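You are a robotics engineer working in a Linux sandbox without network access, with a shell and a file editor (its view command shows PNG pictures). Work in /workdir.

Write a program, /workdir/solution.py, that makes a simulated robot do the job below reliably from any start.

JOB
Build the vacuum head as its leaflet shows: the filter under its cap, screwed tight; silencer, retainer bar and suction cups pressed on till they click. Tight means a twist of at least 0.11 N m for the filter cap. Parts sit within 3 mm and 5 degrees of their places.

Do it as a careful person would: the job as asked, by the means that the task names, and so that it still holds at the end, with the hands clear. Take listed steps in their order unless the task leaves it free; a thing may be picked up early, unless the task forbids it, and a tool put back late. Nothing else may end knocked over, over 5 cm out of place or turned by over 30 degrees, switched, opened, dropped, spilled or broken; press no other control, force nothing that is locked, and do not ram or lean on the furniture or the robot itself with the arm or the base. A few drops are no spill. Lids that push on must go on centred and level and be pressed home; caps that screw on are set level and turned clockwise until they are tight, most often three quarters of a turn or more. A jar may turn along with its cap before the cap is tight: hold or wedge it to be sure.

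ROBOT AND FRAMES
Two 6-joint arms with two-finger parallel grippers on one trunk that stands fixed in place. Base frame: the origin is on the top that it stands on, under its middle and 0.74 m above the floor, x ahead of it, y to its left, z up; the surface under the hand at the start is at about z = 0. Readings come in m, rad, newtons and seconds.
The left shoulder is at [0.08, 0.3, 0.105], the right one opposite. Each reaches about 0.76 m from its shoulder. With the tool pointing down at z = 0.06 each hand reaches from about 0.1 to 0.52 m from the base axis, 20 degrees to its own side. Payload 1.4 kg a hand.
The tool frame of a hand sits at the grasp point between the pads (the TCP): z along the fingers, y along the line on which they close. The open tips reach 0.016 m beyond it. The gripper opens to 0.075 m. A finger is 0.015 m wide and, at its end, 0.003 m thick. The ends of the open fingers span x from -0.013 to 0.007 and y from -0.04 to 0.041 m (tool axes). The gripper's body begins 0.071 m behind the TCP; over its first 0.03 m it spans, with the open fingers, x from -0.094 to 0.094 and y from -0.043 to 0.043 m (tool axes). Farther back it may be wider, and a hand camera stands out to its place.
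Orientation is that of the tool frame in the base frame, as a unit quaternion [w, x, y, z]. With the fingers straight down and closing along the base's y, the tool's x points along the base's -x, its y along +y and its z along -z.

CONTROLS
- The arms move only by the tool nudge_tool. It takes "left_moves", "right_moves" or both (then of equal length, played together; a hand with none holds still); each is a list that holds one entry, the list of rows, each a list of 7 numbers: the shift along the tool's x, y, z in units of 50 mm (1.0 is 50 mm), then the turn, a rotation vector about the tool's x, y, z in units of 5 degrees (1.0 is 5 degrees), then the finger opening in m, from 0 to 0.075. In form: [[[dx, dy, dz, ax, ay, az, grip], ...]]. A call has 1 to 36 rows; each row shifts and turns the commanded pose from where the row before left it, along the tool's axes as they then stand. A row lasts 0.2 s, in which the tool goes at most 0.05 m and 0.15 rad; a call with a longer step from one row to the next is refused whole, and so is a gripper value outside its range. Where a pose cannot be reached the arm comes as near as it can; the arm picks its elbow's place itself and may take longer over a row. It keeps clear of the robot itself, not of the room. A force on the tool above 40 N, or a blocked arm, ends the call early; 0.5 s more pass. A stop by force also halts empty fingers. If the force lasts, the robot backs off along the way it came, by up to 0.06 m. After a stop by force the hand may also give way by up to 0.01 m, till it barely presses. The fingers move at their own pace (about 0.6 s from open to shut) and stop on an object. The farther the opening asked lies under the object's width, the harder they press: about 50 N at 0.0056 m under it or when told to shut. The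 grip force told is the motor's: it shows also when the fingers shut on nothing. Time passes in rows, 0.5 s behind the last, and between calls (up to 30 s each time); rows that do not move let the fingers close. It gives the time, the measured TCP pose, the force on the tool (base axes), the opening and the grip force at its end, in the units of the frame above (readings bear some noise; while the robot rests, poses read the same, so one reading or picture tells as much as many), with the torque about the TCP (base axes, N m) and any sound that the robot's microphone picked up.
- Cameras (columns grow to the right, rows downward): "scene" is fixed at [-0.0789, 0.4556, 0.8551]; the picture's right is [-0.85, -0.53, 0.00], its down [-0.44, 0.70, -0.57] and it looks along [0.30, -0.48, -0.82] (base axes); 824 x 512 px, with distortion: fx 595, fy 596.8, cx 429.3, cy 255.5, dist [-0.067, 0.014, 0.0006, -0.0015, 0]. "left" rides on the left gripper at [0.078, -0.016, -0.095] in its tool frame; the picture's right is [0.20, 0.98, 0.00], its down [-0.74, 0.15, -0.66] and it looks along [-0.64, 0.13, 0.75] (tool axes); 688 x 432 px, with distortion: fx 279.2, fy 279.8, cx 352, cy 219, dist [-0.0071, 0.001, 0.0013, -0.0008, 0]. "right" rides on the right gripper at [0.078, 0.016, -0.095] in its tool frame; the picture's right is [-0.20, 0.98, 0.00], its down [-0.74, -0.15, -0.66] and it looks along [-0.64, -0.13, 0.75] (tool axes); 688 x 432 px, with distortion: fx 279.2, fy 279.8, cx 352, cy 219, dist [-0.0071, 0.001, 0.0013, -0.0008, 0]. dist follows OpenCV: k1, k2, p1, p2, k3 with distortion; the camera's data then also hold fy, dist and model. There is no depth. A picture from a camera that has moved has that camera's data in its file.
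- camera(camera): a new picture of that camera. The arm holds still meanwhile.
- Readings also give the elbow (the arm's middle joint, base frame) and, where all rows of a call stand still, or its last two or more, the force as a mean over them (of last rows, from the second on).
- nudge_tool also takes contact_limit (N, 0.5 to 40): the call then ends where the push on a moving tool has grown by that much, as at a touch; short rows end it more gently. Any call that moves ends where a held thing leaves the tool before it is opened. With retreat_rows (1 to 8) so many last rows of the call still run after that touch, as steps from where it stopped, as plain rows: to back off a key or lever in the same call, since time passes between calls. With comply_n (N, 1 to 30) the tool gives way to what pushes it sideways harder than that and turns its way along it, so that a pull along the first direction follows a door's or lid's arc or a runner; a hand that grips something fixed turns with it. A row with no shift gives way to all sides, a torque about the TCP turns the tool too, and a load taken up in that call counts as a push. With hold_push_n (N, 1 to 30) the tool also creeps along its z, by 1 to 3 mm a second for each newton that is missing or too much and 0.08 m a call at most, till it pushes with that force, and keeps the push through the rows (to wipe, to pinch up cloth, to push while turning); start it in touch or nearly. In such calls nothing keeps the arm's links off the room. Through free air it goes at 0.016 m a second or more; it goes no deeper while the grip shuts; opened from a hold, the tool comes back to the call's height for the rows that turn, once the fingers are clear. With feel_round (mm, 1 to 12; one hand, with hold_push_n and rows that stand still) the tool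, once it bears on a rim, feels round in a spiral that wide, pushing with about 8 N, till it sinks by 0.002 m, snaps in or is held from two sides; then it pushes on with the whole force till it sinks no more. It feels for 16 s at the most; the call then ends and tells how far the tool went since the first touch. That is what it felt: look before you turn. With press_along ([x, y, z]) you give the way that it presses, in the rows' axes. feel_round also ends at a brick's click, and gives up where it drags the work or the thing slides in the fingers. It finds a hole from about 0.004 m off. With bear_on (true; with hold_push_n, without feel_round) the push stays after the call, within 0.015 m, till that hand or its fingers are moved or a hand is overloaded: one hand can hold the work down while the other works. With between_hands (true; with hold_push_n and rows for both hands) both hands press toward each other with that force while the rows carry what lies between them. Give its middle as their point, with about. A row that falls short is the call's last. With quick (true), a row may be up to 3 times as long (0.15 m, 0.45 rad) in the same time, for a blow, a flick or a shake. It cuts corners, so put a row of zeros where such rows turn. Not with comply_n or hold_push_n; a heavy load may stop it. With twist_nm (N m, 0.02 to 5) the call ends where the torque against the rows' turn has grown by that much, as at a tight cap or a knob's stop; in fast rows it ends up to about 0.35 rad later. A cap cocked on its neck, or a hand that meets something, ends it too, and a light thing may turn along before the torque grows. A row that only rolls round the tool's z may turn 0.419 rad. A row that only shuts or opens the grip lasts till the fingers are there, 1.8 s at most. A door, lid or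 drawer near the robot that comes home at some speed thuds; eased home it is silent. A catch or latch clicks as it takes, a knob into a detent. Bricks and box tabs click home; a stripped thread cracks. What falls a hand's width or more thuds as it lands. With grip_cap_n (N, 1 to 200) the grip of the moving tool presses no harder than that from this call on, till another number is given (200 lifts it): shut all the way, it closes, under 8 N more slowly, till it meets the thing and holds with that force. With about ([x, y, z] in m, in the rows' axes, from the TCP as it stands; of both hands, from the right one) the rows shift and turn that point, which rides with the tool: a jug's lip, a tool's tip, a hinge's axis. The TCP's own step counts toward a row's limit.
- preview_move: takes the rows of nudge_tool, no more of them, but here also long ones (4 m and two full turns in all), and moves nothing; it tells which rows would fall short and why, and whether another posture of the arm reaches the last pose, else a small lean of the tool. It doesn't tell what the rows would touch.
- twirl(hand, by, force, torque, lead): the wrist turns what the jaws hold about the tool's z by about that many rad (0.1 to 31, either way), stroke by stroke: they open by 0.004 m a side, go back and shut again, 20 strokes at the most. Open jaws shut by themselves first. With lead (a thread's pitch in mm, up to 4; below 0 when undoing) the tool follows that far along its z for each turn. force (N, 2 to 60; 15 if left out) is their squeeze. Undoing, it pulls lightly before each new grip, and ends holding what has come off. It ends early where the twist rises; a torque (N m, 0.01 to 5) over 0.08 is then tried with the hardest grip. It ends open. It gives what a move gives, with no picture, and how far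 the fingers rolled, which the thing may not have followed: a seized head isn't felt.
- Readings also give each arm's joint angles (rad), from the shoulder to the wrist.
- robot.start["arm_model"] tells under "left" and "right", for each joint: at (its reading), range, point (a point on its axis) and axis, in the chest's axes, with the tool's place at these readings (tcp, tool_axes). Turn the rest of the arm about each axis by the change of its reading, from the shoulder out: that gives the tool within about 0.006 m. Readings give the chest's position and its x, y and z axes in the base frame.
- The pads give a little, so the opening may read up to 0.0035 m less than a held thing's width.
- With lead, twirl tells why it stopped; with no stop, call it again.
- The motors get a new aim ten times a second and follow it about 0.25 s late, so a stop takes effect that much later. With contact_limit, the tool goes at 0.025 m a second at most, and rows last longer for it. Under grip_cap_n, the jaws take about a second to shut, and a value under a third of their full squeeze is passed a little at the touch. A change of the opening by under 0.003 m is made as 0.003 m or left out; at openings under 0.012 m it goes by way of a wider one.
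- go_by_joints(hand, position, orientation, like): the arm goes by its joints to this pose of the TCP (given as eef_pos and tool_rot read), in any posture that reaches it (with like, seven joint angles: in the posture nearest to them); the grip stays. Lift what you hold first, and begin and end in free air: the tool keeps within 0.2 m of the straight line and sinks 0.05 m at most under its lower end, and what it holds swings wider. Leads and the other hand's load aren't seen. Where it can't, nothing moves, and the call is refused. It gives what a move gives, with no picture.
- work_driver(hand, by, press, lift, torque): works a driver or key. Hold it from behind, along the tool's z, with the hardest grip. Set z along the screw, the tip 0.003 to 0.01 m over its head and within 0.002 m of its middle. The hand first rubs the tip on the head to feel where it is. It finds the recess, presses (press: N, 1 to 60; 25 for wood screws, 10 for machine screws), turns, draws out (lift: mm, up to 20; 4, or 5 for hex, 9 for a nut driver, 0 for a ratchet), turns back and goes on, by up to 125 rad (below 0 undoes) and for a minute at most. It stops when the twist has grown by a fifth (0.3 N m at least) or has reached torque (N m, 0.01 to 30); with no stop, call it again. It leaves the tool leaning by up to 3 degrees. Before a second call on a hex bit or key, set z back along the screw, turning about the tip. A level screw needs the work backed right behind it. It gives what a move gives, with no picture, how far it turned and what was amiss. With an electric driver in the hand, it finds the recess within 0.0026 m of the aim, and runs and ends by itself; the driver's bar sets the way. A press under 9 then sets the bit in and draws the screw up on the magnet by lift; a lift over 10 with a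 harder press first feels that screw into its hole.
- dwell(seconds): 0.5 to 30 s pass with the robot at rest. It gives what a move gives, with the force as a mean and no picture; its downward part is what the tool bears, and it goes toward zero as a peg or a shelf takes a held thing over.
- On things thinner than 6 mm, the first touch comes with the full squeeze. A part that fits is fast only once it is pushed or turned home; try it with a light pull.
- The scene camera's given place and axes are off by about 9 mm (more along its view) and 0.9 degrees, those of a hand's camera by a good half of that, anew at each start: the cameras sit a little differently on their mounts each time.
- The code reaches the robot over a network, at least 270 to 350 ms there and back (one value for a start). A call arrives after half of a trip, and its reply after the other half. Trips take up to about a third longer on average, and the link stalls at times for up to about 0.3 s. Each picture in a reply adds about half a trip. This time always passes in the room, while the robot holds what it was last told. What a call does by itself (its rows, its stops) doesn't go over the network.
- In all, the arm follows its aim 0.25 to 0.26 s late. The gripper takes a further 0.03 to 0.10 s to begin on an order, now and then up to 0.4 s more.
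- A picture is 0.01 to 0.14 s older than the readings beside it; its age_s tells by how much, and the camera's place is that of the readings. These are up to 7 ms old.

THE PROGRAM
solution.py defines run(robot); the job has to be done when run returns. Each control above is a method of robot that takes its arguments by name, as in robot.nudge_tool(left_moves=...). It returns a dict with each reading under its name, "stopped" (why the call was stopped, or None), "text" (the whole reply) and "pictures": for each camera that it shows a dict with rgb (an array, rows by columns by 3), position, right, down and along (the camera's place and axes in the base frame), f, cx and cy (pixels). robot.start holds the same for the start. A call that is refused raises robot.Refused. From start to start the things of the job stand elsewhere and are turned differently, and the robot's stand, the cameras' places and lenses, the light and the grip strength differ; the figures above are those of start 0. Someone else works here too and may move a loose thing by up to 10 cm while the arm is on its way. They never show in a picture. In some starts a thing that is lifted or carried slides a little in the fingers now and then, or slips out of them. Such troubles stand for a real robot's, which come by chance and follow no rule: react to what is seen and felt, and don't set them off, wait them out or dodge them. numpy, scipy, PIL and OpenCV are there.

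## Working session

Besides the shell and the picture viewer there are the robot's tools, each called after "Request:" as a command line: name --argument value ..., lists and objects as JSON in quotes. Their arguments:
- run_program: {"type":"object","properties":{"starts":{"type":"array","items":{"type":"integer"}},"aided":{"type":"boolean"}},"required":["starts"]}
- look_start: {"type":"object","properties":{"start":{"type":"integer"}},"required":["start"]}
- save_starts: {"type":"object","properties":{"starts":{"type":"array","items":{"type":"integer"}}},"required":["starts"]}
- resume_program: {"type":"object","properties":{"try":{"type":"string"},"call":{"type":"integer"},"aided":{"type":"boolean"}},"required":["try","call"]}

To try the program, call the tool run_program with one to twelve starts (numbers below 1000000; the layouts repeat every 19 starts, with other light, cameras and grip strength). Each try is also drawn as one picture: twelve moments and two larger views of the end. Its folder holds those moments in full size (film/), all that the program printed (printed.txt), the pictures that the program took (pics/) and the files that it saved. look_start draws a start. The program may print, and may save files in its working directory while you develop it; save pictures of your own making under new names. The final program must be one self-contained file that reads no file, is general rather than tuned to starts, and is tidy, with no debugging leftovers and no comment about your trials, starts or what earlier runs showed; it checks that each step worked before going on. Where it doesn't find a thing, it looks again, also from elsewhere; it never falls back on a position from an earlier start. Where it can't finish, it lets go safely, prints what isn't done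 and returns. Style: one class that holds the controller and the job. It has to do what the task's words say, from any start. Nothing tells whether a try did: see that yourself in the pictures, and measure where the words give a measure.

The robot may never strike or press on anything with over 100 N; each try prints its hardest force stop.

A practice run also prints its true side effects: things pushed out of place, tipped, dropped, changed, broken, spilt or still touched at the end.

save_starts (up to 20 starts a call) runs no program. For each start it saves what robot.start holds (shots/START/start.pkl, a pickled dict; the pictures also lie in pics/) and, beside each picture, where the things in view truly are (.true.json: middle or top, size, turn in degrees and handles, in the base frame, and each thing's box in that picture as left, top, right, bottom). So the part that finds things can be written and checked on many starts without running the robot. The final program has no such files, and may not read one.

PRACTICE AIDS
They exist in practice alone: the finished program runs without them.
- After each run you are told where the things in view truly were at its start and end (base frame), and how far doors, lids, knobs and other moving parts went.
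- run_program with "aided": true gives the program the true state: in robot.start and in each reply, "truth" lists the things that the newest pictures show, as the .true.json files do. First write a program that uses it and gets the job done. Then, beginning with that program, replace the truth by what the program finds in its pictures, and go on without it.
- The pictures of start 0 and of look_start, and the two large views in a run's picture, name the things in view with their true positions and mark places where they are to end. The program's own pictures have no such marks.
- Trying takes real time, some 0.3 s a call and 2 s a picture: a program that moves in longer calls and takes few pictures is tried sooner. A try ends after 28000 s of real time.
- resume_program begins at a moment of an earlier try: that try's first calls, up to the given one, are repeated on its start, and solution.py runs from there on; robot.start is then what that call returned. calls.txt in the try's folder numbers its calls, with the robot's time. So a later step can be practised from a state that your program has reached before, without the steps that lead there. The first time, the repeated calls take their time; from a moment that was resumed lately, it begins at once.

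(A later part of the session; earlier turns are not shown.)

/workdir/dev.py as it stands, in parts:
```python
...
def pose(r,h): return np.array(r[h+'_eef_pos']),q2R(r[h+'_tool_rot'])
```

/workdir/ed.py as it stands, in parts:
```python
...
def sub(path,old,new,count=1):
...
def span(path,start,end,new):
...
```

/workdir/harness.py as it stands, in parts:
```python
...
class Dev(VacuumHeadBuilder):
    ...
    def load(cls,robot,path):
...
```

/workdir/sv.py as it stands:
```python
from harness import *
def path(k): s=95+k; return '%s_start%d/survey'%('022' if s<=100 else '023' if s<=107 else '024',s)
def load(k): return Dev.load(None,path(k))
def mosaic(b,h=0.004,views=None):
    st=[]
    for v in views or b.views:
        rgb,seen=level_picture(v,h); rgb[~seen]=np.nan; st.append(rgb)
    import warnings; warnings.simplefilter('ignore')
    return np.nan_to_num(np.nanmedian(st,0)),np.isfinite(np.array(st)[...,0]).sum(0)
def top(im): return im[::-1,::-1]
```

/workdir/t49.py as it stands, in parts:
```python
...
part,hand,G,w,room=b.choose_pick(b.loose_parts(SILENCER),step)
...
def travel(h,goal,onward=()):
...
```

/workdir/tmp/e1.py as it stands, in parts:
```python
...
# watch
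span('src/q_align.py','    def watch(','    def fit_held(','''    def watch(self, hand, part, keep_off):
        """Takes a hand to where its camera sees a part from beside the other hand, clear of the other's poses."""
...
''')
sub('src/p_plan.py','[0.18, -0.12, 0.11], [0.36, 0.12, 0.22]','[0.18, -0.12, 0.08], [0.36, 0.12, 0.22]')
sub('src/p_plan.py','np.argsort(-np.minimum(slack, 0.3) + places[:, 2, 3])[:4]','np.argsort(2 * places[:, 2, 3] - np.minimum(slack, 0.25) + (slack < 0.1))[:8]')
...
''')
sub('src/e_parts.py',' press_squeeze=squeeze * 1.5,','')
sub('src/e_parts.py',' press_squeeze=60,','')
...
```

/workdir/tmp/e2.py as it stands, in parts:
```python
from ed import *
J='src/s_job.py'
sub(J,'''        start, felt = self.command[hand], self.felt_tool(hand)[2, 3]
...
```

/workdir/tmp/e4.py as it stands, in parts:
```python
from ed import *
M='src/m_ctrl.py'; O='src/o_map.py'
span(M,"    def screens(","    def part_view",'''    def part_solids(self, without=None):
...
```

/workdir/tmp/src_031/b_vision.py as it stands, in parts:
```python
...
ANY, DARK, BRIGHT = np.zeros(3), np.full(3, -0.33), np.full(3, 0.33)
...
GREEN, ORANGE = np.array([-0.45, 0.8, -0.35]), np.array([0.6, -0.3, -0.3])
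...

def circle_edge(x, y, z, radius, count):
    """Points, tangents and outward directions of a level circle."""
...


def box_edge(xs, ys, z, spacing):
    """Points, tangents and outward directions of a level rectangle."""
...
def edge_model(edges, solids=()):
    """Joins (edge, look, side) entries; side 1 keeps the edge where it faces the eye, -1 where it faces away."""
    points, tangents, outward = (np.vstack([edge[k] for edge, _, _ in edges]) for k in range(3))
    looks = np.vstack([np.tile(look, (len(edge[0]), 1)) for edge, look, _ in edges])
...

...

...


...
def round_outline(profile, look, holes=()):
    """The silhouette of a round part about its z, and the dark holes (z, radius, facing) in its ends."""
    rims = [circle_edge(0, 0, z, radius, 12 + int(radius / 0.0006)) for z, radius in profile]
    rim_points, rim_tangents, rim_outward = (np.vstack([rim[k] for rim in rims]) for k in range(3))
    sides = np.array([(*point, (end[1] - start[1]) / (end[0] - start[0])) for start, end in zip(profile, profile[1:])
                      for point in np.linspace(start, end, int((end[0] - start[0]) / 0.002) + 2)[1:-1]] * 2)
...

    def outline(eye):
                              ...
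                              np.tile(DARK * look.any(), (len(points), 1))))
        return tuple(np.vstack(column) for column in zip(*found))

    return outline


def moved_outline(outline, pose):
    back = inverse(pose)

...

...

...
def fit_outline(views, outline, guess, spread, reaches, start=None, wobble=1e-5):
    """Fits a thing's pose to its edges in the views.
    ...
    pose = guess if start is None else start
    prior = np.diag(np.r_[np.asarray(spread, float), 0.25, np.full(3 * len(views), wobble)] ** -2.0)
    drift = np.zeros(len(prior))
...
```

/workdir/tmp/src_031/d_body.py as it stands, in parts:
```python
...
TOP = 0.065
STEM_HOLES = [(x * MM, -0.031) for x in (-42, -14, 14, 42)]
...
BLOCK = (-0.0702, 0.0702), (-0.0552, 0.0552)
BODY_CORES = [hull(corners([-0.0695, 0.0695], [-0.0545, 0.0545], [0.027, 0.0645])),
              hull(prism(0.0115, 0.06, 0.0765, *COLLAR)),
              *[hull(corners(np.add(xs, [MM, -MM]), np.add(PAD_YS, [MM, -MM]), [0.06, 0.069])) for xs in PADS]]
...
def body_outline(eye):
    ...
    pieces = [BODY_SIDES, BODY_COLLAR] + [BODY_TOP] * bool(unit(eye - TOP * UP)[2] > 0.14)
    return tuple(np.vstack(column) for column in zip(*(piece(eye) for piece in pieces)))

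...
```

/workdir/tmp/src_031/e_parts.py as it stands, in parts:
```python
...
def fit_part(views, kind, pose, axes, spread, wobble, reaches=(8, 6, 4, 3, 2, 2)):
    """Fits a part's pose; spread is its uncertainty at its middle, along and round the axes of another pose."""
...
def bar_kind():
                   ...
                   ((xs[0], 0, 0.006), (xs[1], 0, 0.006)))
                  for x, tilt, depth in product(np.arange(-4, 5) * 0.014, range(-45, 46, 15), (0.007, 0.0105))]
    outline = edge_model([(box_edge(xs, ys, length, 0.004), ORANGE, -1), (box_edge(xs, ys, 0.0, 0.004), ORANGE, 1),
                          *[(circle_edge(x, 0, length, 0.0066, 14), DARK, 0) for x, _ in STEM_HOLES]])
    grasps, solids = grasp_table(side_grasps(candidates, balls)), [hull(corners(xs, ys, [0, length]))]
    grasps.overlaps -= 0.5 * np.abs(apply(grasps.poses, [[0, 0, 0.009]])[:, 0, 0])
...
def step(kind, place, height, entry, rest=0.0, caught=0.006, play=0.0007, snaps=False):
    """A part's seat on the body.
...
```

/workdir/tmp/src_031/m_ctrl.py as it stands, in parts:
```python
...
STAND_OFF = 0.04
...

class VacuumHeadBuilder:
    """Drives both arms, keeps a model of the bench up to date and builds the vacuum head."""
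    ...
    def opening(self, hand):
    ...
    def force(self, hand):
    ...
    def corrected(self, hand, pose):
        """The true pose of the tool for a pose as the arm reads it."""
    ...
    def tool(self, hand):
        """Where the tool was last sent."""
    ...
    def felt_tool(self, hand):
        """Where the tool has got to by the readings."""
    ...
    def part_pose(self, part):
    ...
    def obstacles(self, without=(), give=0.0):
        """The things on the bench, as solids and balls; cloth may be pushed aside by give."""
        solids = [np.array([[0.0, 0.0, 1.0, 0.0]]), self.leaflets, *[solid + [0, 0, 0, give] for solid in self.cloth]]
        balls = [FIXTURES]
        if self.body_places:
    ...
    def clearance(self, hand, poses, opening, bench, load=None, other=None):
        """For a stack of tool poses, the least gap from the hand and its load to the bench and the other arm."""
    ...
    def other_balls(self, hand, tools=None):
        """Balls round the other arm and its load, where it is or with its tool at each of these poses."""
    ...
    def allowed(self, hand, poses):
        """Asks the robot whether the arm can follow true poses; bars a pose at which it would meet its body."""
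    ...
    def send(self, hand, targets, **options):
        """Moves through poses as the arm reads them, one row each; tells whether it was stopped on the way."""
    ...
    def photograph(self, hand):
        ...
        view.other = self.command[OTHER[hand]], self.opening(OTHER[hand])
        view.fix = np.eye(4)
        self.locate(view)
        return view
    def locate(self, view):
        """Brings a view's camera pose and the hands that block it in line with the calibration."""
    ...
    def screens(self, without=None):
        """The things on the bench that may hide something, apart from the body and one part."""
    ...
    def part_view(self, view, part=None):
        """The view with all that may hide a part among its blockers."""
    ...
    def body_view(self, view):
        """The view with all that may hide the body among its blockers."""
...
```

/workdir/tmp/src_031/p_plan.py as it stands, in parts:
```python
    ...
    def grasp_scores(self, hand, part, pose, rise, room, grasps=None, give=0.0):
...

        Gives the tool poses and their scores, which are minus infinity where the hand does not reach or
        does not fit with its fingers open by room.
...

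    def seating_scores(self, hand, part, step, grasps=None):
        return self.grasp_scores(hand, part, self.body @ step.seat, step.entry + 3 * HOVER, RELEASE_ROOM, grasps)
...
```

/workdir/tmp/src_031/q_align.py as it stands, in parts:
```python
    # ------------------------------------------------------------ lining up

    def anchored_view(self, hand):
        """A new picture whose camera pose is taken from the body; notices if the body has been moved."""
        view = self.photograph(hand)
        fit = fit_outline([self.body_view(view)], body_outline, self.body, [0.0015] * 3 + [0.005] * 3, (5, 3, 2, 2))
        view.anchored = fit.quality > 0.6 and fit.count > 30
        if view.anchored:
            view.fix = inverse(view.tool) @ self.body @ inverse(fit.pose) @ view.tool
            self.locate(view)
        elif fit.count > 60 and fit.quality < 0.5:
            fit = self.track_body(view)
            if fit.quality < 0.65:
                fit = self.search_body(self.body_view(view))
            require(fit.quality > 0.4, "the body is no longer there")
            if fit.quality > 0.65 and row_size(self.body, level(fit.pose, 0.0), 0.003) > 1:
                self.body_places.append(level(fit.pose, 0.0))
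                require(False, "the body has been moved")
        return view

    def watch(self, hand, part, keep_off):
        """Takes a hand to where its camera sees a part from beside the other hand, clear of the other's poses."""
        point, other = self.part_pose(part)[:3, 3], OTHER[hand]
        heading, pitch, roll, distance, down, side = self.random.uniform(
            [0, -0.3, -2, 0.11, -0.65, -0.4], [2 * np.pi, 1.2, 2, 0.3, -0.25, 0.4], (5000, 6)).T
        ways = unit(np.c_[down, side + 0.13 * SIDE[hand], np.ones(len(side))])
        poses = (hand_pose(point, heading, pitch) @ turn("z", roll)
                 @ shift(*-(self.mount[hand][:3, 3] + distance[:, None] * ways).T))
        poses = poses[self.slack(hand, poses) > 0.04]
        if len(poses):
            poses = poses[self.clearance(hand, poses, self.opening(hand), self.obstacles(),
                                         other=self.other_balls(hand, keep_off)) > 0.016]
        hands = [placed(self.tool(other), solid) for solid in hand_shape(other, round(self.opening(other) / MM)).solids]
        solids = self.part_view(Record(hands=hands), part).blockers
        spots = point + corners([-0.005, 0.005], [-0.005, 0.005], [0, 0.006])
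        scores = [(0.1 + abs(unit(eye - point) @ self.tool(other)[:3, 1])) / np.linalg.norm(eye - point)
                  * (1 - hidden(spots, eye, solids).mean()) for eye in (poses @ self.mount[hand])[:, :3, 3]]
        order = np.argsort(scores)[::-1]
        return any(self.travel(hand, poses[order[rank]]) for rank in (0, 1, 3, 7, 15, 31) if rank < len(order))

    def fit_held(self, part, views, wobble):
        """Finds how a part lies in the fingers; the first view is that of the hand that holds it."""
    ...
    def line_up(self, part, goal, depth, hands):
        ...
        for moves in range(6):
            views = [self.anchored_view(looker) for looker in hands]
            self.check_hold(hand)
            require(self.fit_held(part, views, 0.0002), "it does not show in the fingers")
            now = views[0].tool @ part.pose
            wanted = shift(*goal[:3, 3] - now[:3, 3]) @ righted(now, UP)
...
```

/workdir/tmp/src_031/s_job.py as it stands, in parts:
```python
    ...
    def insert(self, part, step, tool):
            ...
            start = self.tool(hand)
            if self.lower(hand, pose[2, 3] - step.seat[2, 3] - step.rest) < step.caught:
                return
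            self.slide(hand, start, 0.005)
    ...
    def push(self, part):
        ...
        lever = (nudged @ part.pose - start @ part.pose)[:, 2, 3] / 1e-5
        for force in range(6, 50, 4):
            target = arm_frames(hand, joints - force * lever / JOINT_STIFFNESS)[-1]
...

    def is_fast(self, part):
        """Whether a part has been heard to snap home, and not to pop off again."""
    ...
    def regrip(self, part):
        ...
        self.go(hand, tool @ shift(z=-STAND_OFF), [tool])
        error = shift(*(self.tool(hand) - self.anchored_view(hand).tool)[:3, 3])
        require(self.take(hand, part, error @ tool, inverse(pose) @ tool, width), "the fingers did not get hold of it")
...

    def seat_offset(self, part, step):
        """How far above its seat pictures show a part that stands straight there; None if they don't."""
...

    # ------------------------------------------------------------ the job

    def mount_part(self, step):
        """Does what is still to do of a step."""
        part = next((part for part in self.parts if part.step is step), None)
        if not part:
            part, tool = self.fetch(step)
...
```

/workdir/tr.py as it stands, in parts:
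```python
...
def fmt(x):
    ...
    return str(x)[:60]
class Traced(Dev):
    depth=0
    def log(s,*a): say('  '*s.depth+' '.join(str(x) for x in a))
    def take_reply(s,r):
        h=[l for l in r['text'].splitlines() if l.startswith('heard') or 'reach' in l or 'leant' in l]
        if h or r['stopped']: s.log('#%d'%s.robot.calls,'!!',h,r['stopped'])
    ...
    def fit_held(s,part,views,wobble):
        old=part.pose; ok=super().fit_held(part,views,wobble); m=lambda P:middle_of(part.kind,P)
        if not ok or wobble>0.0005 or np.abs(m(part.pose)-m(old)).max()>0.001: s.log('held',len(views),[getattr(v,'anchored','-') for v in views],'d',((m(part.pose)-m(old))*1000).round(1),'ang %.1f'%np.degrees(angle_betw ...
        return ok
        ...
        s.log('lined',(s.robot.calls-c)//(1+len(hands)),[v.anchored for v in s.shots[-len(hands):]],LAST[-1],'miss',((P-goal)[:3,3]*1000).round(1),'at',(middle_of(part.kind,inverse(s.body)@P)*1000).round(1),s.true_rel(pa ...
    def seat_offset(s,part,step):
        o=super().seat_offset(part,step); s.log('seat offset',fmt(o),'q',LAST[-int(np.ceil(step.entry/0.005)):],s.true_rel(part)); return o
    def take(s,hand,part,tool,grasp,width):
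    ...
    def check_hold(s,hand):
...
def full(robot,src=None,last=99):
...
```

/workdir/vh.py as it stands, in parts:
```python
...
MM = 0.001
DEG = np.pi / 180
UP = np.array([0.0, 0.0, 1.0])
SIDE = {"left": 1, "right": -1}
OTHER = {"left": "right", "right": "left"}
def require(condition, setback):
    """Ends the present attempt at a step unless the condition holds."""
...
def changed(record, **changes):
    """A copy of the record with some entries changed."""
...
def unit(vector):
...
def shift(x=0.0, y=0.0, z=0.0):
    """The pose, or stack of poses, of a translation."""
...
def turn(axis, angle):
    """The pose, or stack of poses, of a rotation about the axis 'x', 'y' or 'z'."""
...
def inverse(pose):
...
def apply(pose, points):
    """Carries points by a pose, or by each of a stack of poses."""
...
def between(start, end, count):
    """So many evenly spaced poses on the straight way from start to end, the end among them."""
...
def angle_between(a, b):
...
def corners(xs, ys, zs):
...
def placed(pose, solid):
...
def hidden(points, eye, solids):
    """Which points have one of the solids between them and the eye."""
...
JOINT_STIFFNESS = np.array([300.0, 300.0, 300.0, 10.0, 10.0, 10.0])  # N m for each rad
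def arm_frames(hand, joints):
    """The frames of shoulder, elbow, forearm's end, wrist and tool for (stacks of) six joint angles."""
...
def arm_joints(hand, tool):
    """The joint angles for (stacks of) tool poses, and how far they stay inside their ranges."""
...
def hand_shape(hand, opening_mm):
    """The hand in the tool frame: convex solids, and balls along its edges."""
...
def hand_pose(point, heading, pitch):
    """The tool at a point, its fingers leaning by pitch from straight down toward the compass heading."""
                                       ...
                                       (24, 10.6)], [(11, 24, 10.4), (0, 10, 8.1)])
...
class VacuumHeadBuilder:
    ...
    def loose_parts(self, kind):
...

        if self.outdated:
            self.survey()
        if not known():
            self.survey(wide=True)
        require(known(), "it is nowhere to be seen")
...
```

```bash
cd /workdir; cat t47.py t51.py t52.py; cat v.py t31.py t34.py; ls runs | tail -20; df -h . | tail -1
```

```text
"""t47.py RUN sK calls... : overlays of body (as anchored) in shots"""
from harness import *
b=Dev.load(None,sys.argv[1]+'/'+sys.argv[2]); e=Dev.load(None,sys.argv[1]+'/end'); ims=[]
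for c in map(int,sys.argv[3:]):
    v=fill([v for v in e.shots if v.call>=c][0]); w=b.body_view(v)
    f=fit_outline([w], body_outline, b.body, [0.0015] * 3 + [0.005] * 3, (5, 3, 2, 2)) if b.body_places else NO_FIT
    im=overlay(w,body_outline,b.body)[::-1,::-1].copy(); cv2.putText(im,'%d %s %s q%.2f/%d'%(v.call,v.hand,getattr(v,'anchored',''),f.quality,f.count),(5,15),0,0.5,(255,0,0)); ims.append(im)
sheet(ims,2,'tmp/m.png',1.0)
from harness import *
def joined(outlines):
    return lambda eye: tuple(np.vstack(column) for column in zip(*(outline(eye) for outline in outlines)))
for run in sys.argv[1:]:
    e=Dev.load(None,run+'/end'); rows=[]
    for k in range(1,12):
        try: b=Dev.load(None,run+'/s%d'%k); n=Dev.load(None,run+'/s%d'%(k+1)) if k<11 else e
        except FileNotFoundError: break
        vs=[v for v in e.shots if b.robot.calls<v.call<=n.robot.calls and hasattr(v,'anchored')][:4]
        seated=[moved_outline(o.kind.outline,o.pose) for o in b.parts if o.mounted]; O=joined([body_outline,*seated])
        for v in vs:
            fill(v); hands=v.hands; v.fix=np.eye(4); b.locate(v)
            held=[placed(v.tool,hull(corners([-.015,.015],[-.015,.015],[-.01,.04])))] if v.opening<0.035 else []
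            w=b.body_view(v); w.blockers=w.blockers+held
            A=changed(v,blockers=v.hands+held+[s+[0,0,0,0.0012] for s in b.screens()]+[placed(b.body,s) for s in BODY_CORES])
            t0=time.process_time(); f=fit_outline([w],body_outline,b.body,[0.0015]*3+[0.005]*3,(5,3,2,2))
            t1=time.process_time(); g=fit_outline([A],O,b.body,[0.0015]*3+[0.005]*3,(5,3,2,2))
            t2=time.process_time(); h=fit_outline([A],O,b.body,[0.002]*3+[0.008]*3,(14,9,5,3,2,2))
            p=np.r_[STEPS[k].seat[:2,3],0.1]; d=lambda x:(apply(x.pose,p)-apply(b.body,p))*1000
            eye=apply(inverse(b.body),v.pose[:3,3]); ray=b.body[:3,:3]@unit(p-eye)
            sp=lambda x:(np.linalg.norm(d(x)-ray*(d(x)@ray)),abs(d(x)@ray))
            if k!=7: rows.append((*sp(f),*sp(g),*sp(h),f.count))
            v.rgb=None
    R=np.array(rows); print(run,len(R),'rms across/along: body, asm, wide',np.sqrt((R**2).mean(0))[:6].round(2),'few',np.sqrt((R[R[:,6]<70]**2).mean(0))[:6].round(2))
from harness import *
b=Dev.load(None,'031_start13/s2'); e=Dev.load(None,'031_start13/end'); v=[v for v in e.shots if v.call>=331][0]; h=v.hand
sil=[p for p in b.parts if p.kind is SILENCER]; bench=b.obstacles(sil); sh=hand_shape(h,19); print(h,v.tool.round(3))
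for dz in (0,-0.005,-0.008,-0.0127):
    T=shift(z=dz)@v.tool; L=link_balls(h,arm_joints(h,T)[0])
    print(dz,'edges-solids %.1f cam-solids %.1f cam-balls %.1f balls-hand %.1f links %.1f'%tuple(1000*x for x in (solid_gap(move_balls(T,sh.edges),bench.solids),solid_gap(move_balls(T,sh.camera),bench.solids),ball_gap(move_balls(T,sh.camera),bench.balls),solid_gap(move_balls(inverse(T),bench.balls),sh.solids),solid_gap(L,bench.solids))))
"""v.py RUN/pkl first last [cols scale]: montage of shots by call number, with the body outline"""
from harness import *
b=Dev.load(None,sys.argv[1]); lo,hi=int(sys.argv[2]),int(sys.argv[3]); cols=int(sys.argv[4]) if len(sys.argv)>4 else 3; sc=float(sys.argv[5]) if len(sys.argv)>5 else 0.72
ims=[]
for v in b.shots:
    if lo<=v.call<=hi:
        fill(v); im=v.rgb
        if len(sys.argv)>6: im=overlay(v,body_outline,b.body)
        im=cv2.resize(im[::-1,::-1],None,fx=sc,fy=sc,interpolation=cv2.INTER_AREA); cv2.putText(im,'%d %s %s'%(v.call,v.hand,getattr(v,'anchored','')),(5,15),0,0.5,(255,0,0)); ims.append(im)
sheet(ims,cols,'tmp/m.png',1.3)
"""t31.py RUN first last: calls with poses, commanded end pose integrated from the rows"""
from harness import *
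L=pickle.load(open('runs/%s/log.pkl'%sys.argv[1],'rb')); off=int(sys.argv[4]) if len(sys.argv)>4 else 0
def P(r,h):
    T=shift(*r[h+'_eef_pos']); T[:3,:3]=Rotation.from_quat(np.roll(r[h+'_tool_rot'],-1)).as_matrix(); return T
prev=lambda c:next(L[i][2] for i in range(c-off-1,-1,-1) if 'left_eef_pos' in L[i][2])
for c in range(int(sys.argv[2]),int(sys.argv[3])+1):
    n,k,r=L[c-off]
    if n!='nudge_tool': continue
    h='left' if 'left_moves' in k else 'right'; rows=np.array(k[h+'_moves'][0]); T=P(prev(c),h)
    for row in rows: T=T@to_pose(row[:6]*np.repeat([0.05,5*DEG],3))
    print(c,h,len(rows),'to',(T[:3,3]*1000).round(),'at',(np.array(r[h+'_eef_pos'])*1000).round(),'q',arm_joints(h,P(r,h))[0].round(2),'w',r[h+'_gripper_width'],'other',(np.array(r[OTHER[h]+'_eef_pos'])*1000).round(),[l[:110] for l in r['text'].splitlines() if not l.startswith(('time','left_','right_','chest','left j','right j'))])
"""t34.py RUN name: truth track of a thing over the calls"""
from harness import *
L=pickle.load(open('runs/%s/log.pkl'%sys.argv[1],'rb')); last=None
for c,(n,k,r) in enumerate(L):
    ts=[(tuple(np.round(np.array(t['centre'])*1000).astype(int).tolist()),t.get('tilt')) for t in r.get('truth') or [] if t['name']==sys.argv[2]]
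    if ts and (last is None or np.abs(np.subtract(ts[0][0],last)).max()>3): print(c,ts,end='; '); last=ts[0][0]
028_start0
029_start10
029_start2
029_start3
029_start4
029_start5
029_start6
029_start7
029_start8
029_start9
030_start8
031_start11
031_start12
031_start13
031_start14
031_start15
031_start16
031_start17
031_start18
031_start8
/dev/vda        252G  7.9G   74G  10% /
```

```bash
cd /workdir; grep -h '^END' runs/031_*/out.txt; cat > tmp/e60.py <<'EOF'
from ed import *
# ---- vision
sub('src/b_vision.py','''def moved_outline(outline, pose):''','''def slab_outline(xs, ys, height, look, holes):
    """The silhouette of a slab, and the holes (x, y, radius) in it where it is seen from above."""
    points, tangents, outward = stacked(box_edge(xs, ys, z, 0.004) for z in (0.0, height))
    upward = np.sign(points[:, 2] - height / 2)
    hole_outline = edge_model([(circle_edge(x, y, height, radius, 14), ANY, 0) for x, y, radius in holes])

    def outline(eye):
        keep = (np.sum((eye - points) * outward, 1) > 0) != (upward * (eye - points)[:, 2] > 0)
        normals = np.cross(points - eye, tangents)
        normals *= np.sign(np.sum(normals * (points - height / 2 * UP), 1))[:, None]
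        rim = points[keep], normals[keep], np.tile(look, (keep.sum(), 1))
        return stacked([rim, hole_outline(eye)]) if unit(eye - height * UP)[2] > 0.45 else rim

    return outline


def moved_outline(outline, pose):''')
sub('src/b_vision.py','''def circle_edge(x, y, z, radius, count):''','''def stacked(pieces):
    """Joins tuples of arrays entry by entry."""
    return tuple(np.vstack(column) for column in zip(*pieces))


def circle_edge(x, y, z, radius, count):''')
sub('src/b_vision.py','''(np.vstack([edge[k] for edge, _, _ in edges]) for k in range(3))''','''stacked(edge for edge, _, _ in edges)''')
sub('src/b_vision.py','''    rims = [circle_edge(0, 0, z, radius, 12 + int(radius / 0.0006)) for z, radius in profile]
    rim_points, rim_tangents, rim_outward = (np.vstack([rim[k] for rim in rims]) for k in range(3))
''','''    rim_points, rim_tangents, rim_outward = stacked(circle_edge(0, 0, z, radius, 12 + int(radius / 0.0006))
                                                    for z, radius in profile)
''')
sub('src/b_vision.py','''        return tuple(np.vstack(column) for column in zip(*found))
''','''        return stacked(found)
''')
sub('src/b_vision.py','''    prior = np.diag(np.r_[np.asarray(spread, float), 0.25, np.full(3 * len(views), wobble)] ** -2.0)''',
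'''    prior = np.diag(np.r_[spread, 0.25, np.repeat(np.broadcast_to(wobble, len(views)), 3)] ** -2.0)''')
sub('src/d_body.py','''    return tuple(np.vstack(column) for column in zip(*(piece(eye) for piece in pieces)))''','''    return stacked(piece(eye) for piece in pieces)''')
# ---- bar
span('src/e_parts.py','''    outline = edge_model([(box_edge(xs, ys, length''','''    grasps, solids = grasp_table''','''    outline = slab_outline(xs, ys, length, ORANGE, [(x, 0, 0.0066) for x, _ in STEM_HOLES])
''')
sub('src/e_parts.py','range(-45, 46, 15), (0.007, 0.0105))]','range(-45, 46, 15), (0.007, 0.0105, 0.013))]')
# ---- obstacles
sub('src/m_ctrl.py','''        """The things on the bench, as solids and balls; cloth may be pushed aside by give."""
        solids = [np.array([[0.0, 0.0, 1.0, 0.0]]), self.leaflets, *[solid + [0, 0, 0, give] for solid in self.cloth]]
''','''        """The things on the bench, as solids and balls; give lets the hand nearer to the leaflets and into cloth."""
        solids = [np.array([[0.0, 0.0, 1.0, 0.0]]), self.leaflets + [0, 0, 0, min(give, 0.005) - 0.003],
                  *[solid + [0, 0, 0, give] for solid in self.cloth]]
''')
# ---- grasp scores
span('src/p_plan.py','''        Gives the tool poses and their scores, which''','''    def seating_scores''','''        Gives the tool poses and their scores, which are minus infinity where the hand does not reach or does not
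        fit with its fingers open by room. A grasp that is given needs less margin than one that is yet to choose.
        """
        least_slack, least_gap = (0.0, -0.001) if grasps else (0.015, 0.001)
        grasps = grasps or part.kind.grasps
        tools = pose @ part.kind.turns[:, None] @ grasps.poses
        stations = np.array([tools, tools @ shift(z=-STAND_OFF), shift(z=rise) @ tools])
        slack, gaps = np.full(tools.shape[:2], -1.0), np.full(tools.shape[:2], 0.006)
        likely = (np.abs(tools[..., 2, 1]) < 0.2) & (tools[..., 2, 2] < -0.2)
        likely[likely] = arm_joints(hand, stations[:, likely])[1].min(0) > -0.12
        if likely.any():
            slack[likely] = self.slack(hand, stations[:, likely]).min(0)
        bench, usable = self.obstacles([part], give), slack > least_slack
        for width, station in product(np.unique(grasps.widths), stations[:2]):
            chosen = usable & (grasps.widths == width)
            if chosen.any():
                gaps[chosen] = np.minimum(gaps[chosen], self.clearance(hand, station[chosen], width + room, bench))
                usable &= gaps > least_gap
        posture = -1.5 * tools[..., 2, 2] - 3 * np.abs(tools[..., 2, 1]) + 2 * np.minimum(tools[..., 2, 0] + 0.5, 0)
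        scores = gaps / 0.004 + np.minimum(slack, 0.15) / 0.15 + grasps.overlaps / 0.01 + posture
        return tools, np.where(usable, scores, -np.inf)

''')
# ---- anchoring and watching
span('src/q_align.py','''    # ------------------------------------------------------------ lining up''','''    def fit_held''','''
    # ------------------------------------------------------------ lining up

    def assembly_outline(self, eye):
        """The edges of the body and of all that is mounted on it."""
        mounted = [moved_outline(part.kind.outline, part.pose) for part in self.parts if part.mounted]
        return stacked(outline(eye) for outline in [body_outline, *mounted])

    def anchor(self, view):
        """Takes a view's camera pose from the body or else from the whole assembly; gives the last fit tried."""
        cores = [solid + [0, 0, 0, 0.0012] for solid in self.screens()] + [placed(self.body, core) for core in BODY_CORES]
        targets = (self.body_view(view), body_outline), (changed(view, blockers=view.hands + cores), self.assembly_outline)
        searches = ([0.0015] * 3 + [0.005] * 3, (5, 3, 2, 2)), ([0.002] * 3 + [0.008] * 3, (14, 9, 5, 3, 2, 2))
        for (seen, outline), (spread, reaches) in product(targets, searches):
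            fit = fit_outline([seen], outline, self.body, spread, reaches)
            view.anchored = fit.quality > (0.6 if outline is body_outline else 0.55) and fit.count > 30
            if view.anchored:
                view.fix = inverse(view.tool) @ self.body @ inverse(fit.pose) @ view.tool
                self.locate(view)
                break
        return fit

    def anchored_views(self, hands):
        """New pictures by the hands, anchored where possible; notices if the body is not where it was."""
        views = [self.photograph(hand) for hand in hands]
        fits = [self.anchor(view) for view in views]
        shifts = [np.linalg.norm(view.fix[:3, 3]) for view in views if view.anchored]
        missing = not shifts and max(fit.count for fit in fits) > 60
        self.outdated |= missing or min(shifts, default=0.0) > 0.005
        require(not missing, "the body does not show where it was")
        return views

    def watch(self, hand, part, keep_off):
        """Takes a hand to where it sees a part and the body from beside the other hand, clear of that one's poses."""
        point, other, mount = self.part_pose(part)[:3, 3], OTHER[hand], self.mount[hand]
        heading, pitch, roll, distance, right, down = self.random.uniform(
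            [0, -0.3, -2, 0.11, -0.8, -0.6], [2 * np.pi, 1.2, 2, 0.35, 0.8, 0.45], (12000, 6)).T
        aims = apply(mount, distance[:, None] * unit(np.c_[right, down, np.ones(len(down))]))
        poses = hand_pose(point, heading, pitch) @ turn("z", roll) @ shift(*-aims.T)
        fingers = hand_shape(hand, round(self.opening(hand) / MM)).solids[:5]
        poses = poses[(self.slack(hand, poses) > 0.04) & ~hidden(aims, mount[:3, 3], fingers)]
        poses = poses[self.clearance(hand, poses, self.opening(hand), self.obstacles(),
                                     other=self.other_balls(hand, keep_off)) > 0.016]
        sights = (poses @ mount)[:, :3, 3] - point
        merits = (0.1 + np.abs(unit(sights) @ self.tool(other)[:3, 1])) / np.linalg.norm(sights, axis=1)
        hands = [placed(self.tool(other), solid) for solid in hand_shape(other, round(self.opening(other) / MM)).solids]
        solids = self.part_view(Record(hands=hands), part).blockers
        spots = np.vstack([point + corners([-0.005, 0.005], [-0.005, 0.005], [0, 0.006]),
                           apply(self.body, box_edge(*BLOCK, TOP + 0.001, 0.02)[0])])

        def merit(k):
            camera = poses[k] @ mount
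            local = apply(inverse(camera), spots)
            shown = np.all(np.abs(local[:, :2]) < [1.15, 0.72] * local[:, 2:], 1) & ~hidden(
                spots, camera[:3, 3], solids + [placed(poses[k], solid) for solid in fingers])
            return merits[k] * shown[:8].mean() * (0.1 + min(shown[8:].mean(), 0.6))

        order = sorted(np.argsort(-merits)[:300], key=merit, reverse=True)
        return any(self.travel(hand, poses[order[rank]]) for rank in (0, 1, 3, 7, 15, 31) if rank < len(order))

''')
sub('src/q_align.py','''            views = [self.anchored_view(looker) for looker in hands]
            self.check_hold(hand)
            require(self.fit_held(part, views, 0.0002), "it does not show in the fingers")
''','''            views = self.anchored_views(hands)
            self.check_hold(hand)
            require(self.fit_held(part, views, wobbles(views)), "it does not show in the fingers")
''')
sub('src/m_ctrl.py','''class VacuumHeadBuilder:''','''def wobbles(views):
    """How unsure the place of each view's camera is."""
    return [0.0002 if view.anchored else 0.001 for view in views]


class VacuumHeadBuilder:''')
sub('src/m_ctrl.py','''        view.fix = np.eye(4)
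''','''        view.fix, view.anchored = np.eye(4), False
''')
# ---- seating
sub('src/s_job.py','''step.rest) < step.caught:
''','''step.rest) < step.caught or self.is_fast(part):
''')
span('src/s_job.py','''        for force in range(6, 50, 4):''','''    def is_fast''','''        sunk = 0.0
        for target in arm_frames(hand, joints - np.outer(range(6, 50, 4), lever / JOINT_STIFFNESS))[-1]:
            if (self.snaps > heard or sunk > 0.0085 or self.force(hand)[2] > 30 or arm_joints(hand, target)[1] < -0.03
                    or not self.allowed(hand, self.corrected(hand, target[None]))):
                break
            stopped = self.send(hand, np.array([*between(self.command[hand], target, 2), target, target]))
            sunk = felt - self.felt_tool(hand)[2, 3]
            if stopped:
                break
        gained = np.clip(sunk - 0.0015, 0, 0.012) if self.snaps > heard else 0.0
        self.send(hand, between(self.command[hand], shift(z=-gained) @ start, 8))

''')
sub('src/s_job.py','self.anchored_view(hand).tool)[:3, 3])','self.anchored_views([hand])[0].tool)[:3, 3])',2)
span('src/s_job.py','''    def seat_offset''','''    # ------------------------------------------------------------ the job''','''    def seat_offset(self, part, step, views):
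        """How far above its seat the views show a part that stands straight there; None if they don't."""
        seat, seen = self.body @ step.seat, [self.part_view(view, part) for view in views]
        spread = [0.0007, 0.0007, 0.003, 0.02, 0.02, 0.01]
        fit = max((fit_part(seen, part.kind, shift(z=rise) @ seat, seat, spread, wobbles(views), (5, 4, 3, 2, 2))
                   for rise in np.arange(0, step.entry, 0.005)), key=lambda fit: fit.quality)
        if fit.quality < 0.45 or angle_between(fit.pose[:3, 2], UP) > 6 * DEG:
            return None
        return fit.pose[2, 3] - seat[2, 3]

    def check_seat(self, part, step):
        """Gives how far above its seat a part stands; gives it up for lost if two good looks don't show it there."""
        misses = 0
        for look in range(3):
            near = [hand for hand in SIDE if np.linalg.norm((self.tool(hand) - self.part_pose(part))[:3, 3]) < 0.25]
            views = self.anchored_views([hand for hand in SIDE if (hand in near and look == 0)
                                         or self.watch(hand, part, [self.tool(OTHER[hand])]) or hand in near])
            offset = self.seat_offset(part, step, views)
            if offset is not None and offset < step.rest + 0.005:
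                return offset
            misses += any(view.anchored for view in views)
            if misses == 2:
                self.forget(part)
                break
        self.outdated = True
        require(False, "it does not show in its place")

''')
sub('src/s_job.py','''        part = next((part for part in self.parts if part.step is step), None)
''','''        if self.outdated:
            self.survey()
        part = next((part for part in self.parts if part.step is step), None)
''')
sub('src/q_align.py','max(fit.count for fit in fits) > 60','any(fit.count > 60 for fit in fits)')
# ---- dev
sub('tr.py','''    def seat_offset(s,part,step):
        o=super().seat_offset(part,step); s.log('seat offset',fmt(o),''','''    def anchor(s,view):
        f=super().anchor(view); d=np.linalg.norm(view.fix[:3,3])
        if not view.anchored or d>0.003: s.log('#%d'%s.robot.calls,'anchor',view.hand,view.anchored,'q%.2f/%d'%(f.quality,f.count),(view.fix[:3,3]*1000).round(1))
        return f
    def seat_offset(s,part,step,views):
        o=super().seat_offset(part,step,views); s.log('seat offset',fmt(o),[v.anchored for v in views],''')
sub('tr.py','''if not ok or wobble>0.0005 or''','''if not ok or np.ndim(wobble)==0 or''')
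sub('tr.py','''        h=[l for l in r['text'].splitlines()''','''        if s.robot.calls>BUDGET: raise KeyError('call budget')
        h=[l for l in r['text'].splitlines()''')
sub('tr.py','''class Traced(Dev):''','''BUDGET=1300
class Traced(Dev):''')
EOF
PYTHONPATH=. python3 tmp/e60.py && python3 build.py && export OMP_NUM_THREADS=1 OPENBLAS_NUM_THREADS=1 && python3 t46.py && time python3 t49.py
```

```text
END calls 733 t 1337.4 cpu 156.306746221
END calls 762 t 1437.5 cpu 161.852676348
END calls 751 t 1430.2 cpu 147.943966794
END calls 1313 t 2483.1 cpu 344.962631481
END calls 2427 t 4542.6 cpu 1491.114921929
END calls 747 t 1375.0 cpu 157.430576305
END calls 804 t 1495.8 cpu 185.306164509
END calls 2595 t 4907.1 cpu 1373.311587475
END calls 727 t 1337.1 cpu 156.074962912
left [0.2 0.  0.  0.  0.  0. ]
right [ 0.7  0.5  0.8 -0.2 -0.2  0.2]
0.9789473684210527 95 [-1.1  0.3  0.9  0.   0.8 -0.4]
0.9516129032258065 62 [-0.6  0.8  0.1 -0.   0.9  0.1]
right [[-0.68  0.71 -0.18  0.16]
 [ 0.69  0.7   0.18  0.17]
 [ 0.26  0.   -0.97  0.09]
 [ 0.    0.    0.    1.  ]] [[-inf -inf  3.4 -inf -inf -inf -inf -inf -inf -inf  3.9 -inf -inf -inf -inf -inf -inf -inf -inf -inf -inf -inf -inf -inf]]
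n 2133 6 17 673
travel [244. 332. 119.] [182. 422. 158.] [21, 24, 23]
travel [232. 349. 133.] [158. 430. 172.] [21, 22, 23]
travel [251. 381.  86.] [198. 473. 135.] [24, 25, 27]
real	0m6.095s
user	0m6.021s
sys	0m0.080s
```

```bash
cd /workdir; export OMP_NUM_THREADS=1 OPENBLAS_NUM_THREADS=1; cat > t53.py <<'EOF'
from harness import *
b=Dev.load(None,'031_start15/s2')
print(b.clearance('left',np.zeros((0,4,4)),0.075,b.obstacles(),other=b.other_balls('left')))
p=[p for p in b.parts if p.kind is CUP][0]; p.pose=shift(0.4,-1.2,0)
print(b.watch('left',p,[b.tool('right')]))
print(b.seat_offset(p,STEPS[9],[]))
EOF
python3 t53.py; (python3 t25.py 'range(0,10)' > tmp/a.txt 2>&1 & python3 t25.py 'range(10,19)' > tmp/b.txt 2>&1; wait); cut -c1-200 tmp/a.txt tmp/b.txt
```

```text
[]
False
None
== 0 t 23 cloth 2 boards 2 parts 12
== 1 t 37 cloth 2 boards 2 parts 12
== 2 t 26 cloth 2 boards 2 parts 12
== 3 t 33 cloth 4 boards 2 parts 12
== 4 t 25 cloth 2 boards 2 parts 12
== 5 t 42 cloth 3 boards 2 parts 12
== 6 t 27 cloth 2 boards 2 parts 12
== 7 t 26 cloth 2 boards 2 parts 12
== 8 t 24 cloth 2 boards 2 parts 12
== 9 t 26 cloth 2 boards 2 parts 12
== 10 t 24 cloth 2 boards 2 parts 12
== 11 t 39 cloth 2 boards 2 parts 12
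== 12 t 27 cloth 2 boards 2 parts 12
== 13 t 23 cloth 2 boards 2 parts 12
== 14 t 25 cloth 2 boards 2 parts 12
== 15 t 22 cloth 3 boards 2 parts 12
== 16 t 25 cloth 2 boards 2 parts 12
== 17 t 26 cloth 2 boards 2 parts 12
== 18 t 22 cloth 2 boards 2 parts 12
```

```bash
cd /workdir; cat solution.py; cp -r src tmp/src_032
```

```text
import sys; sys.path.insert(0,'/workdir')
from tr import *
def run(robot): full(robot)
```

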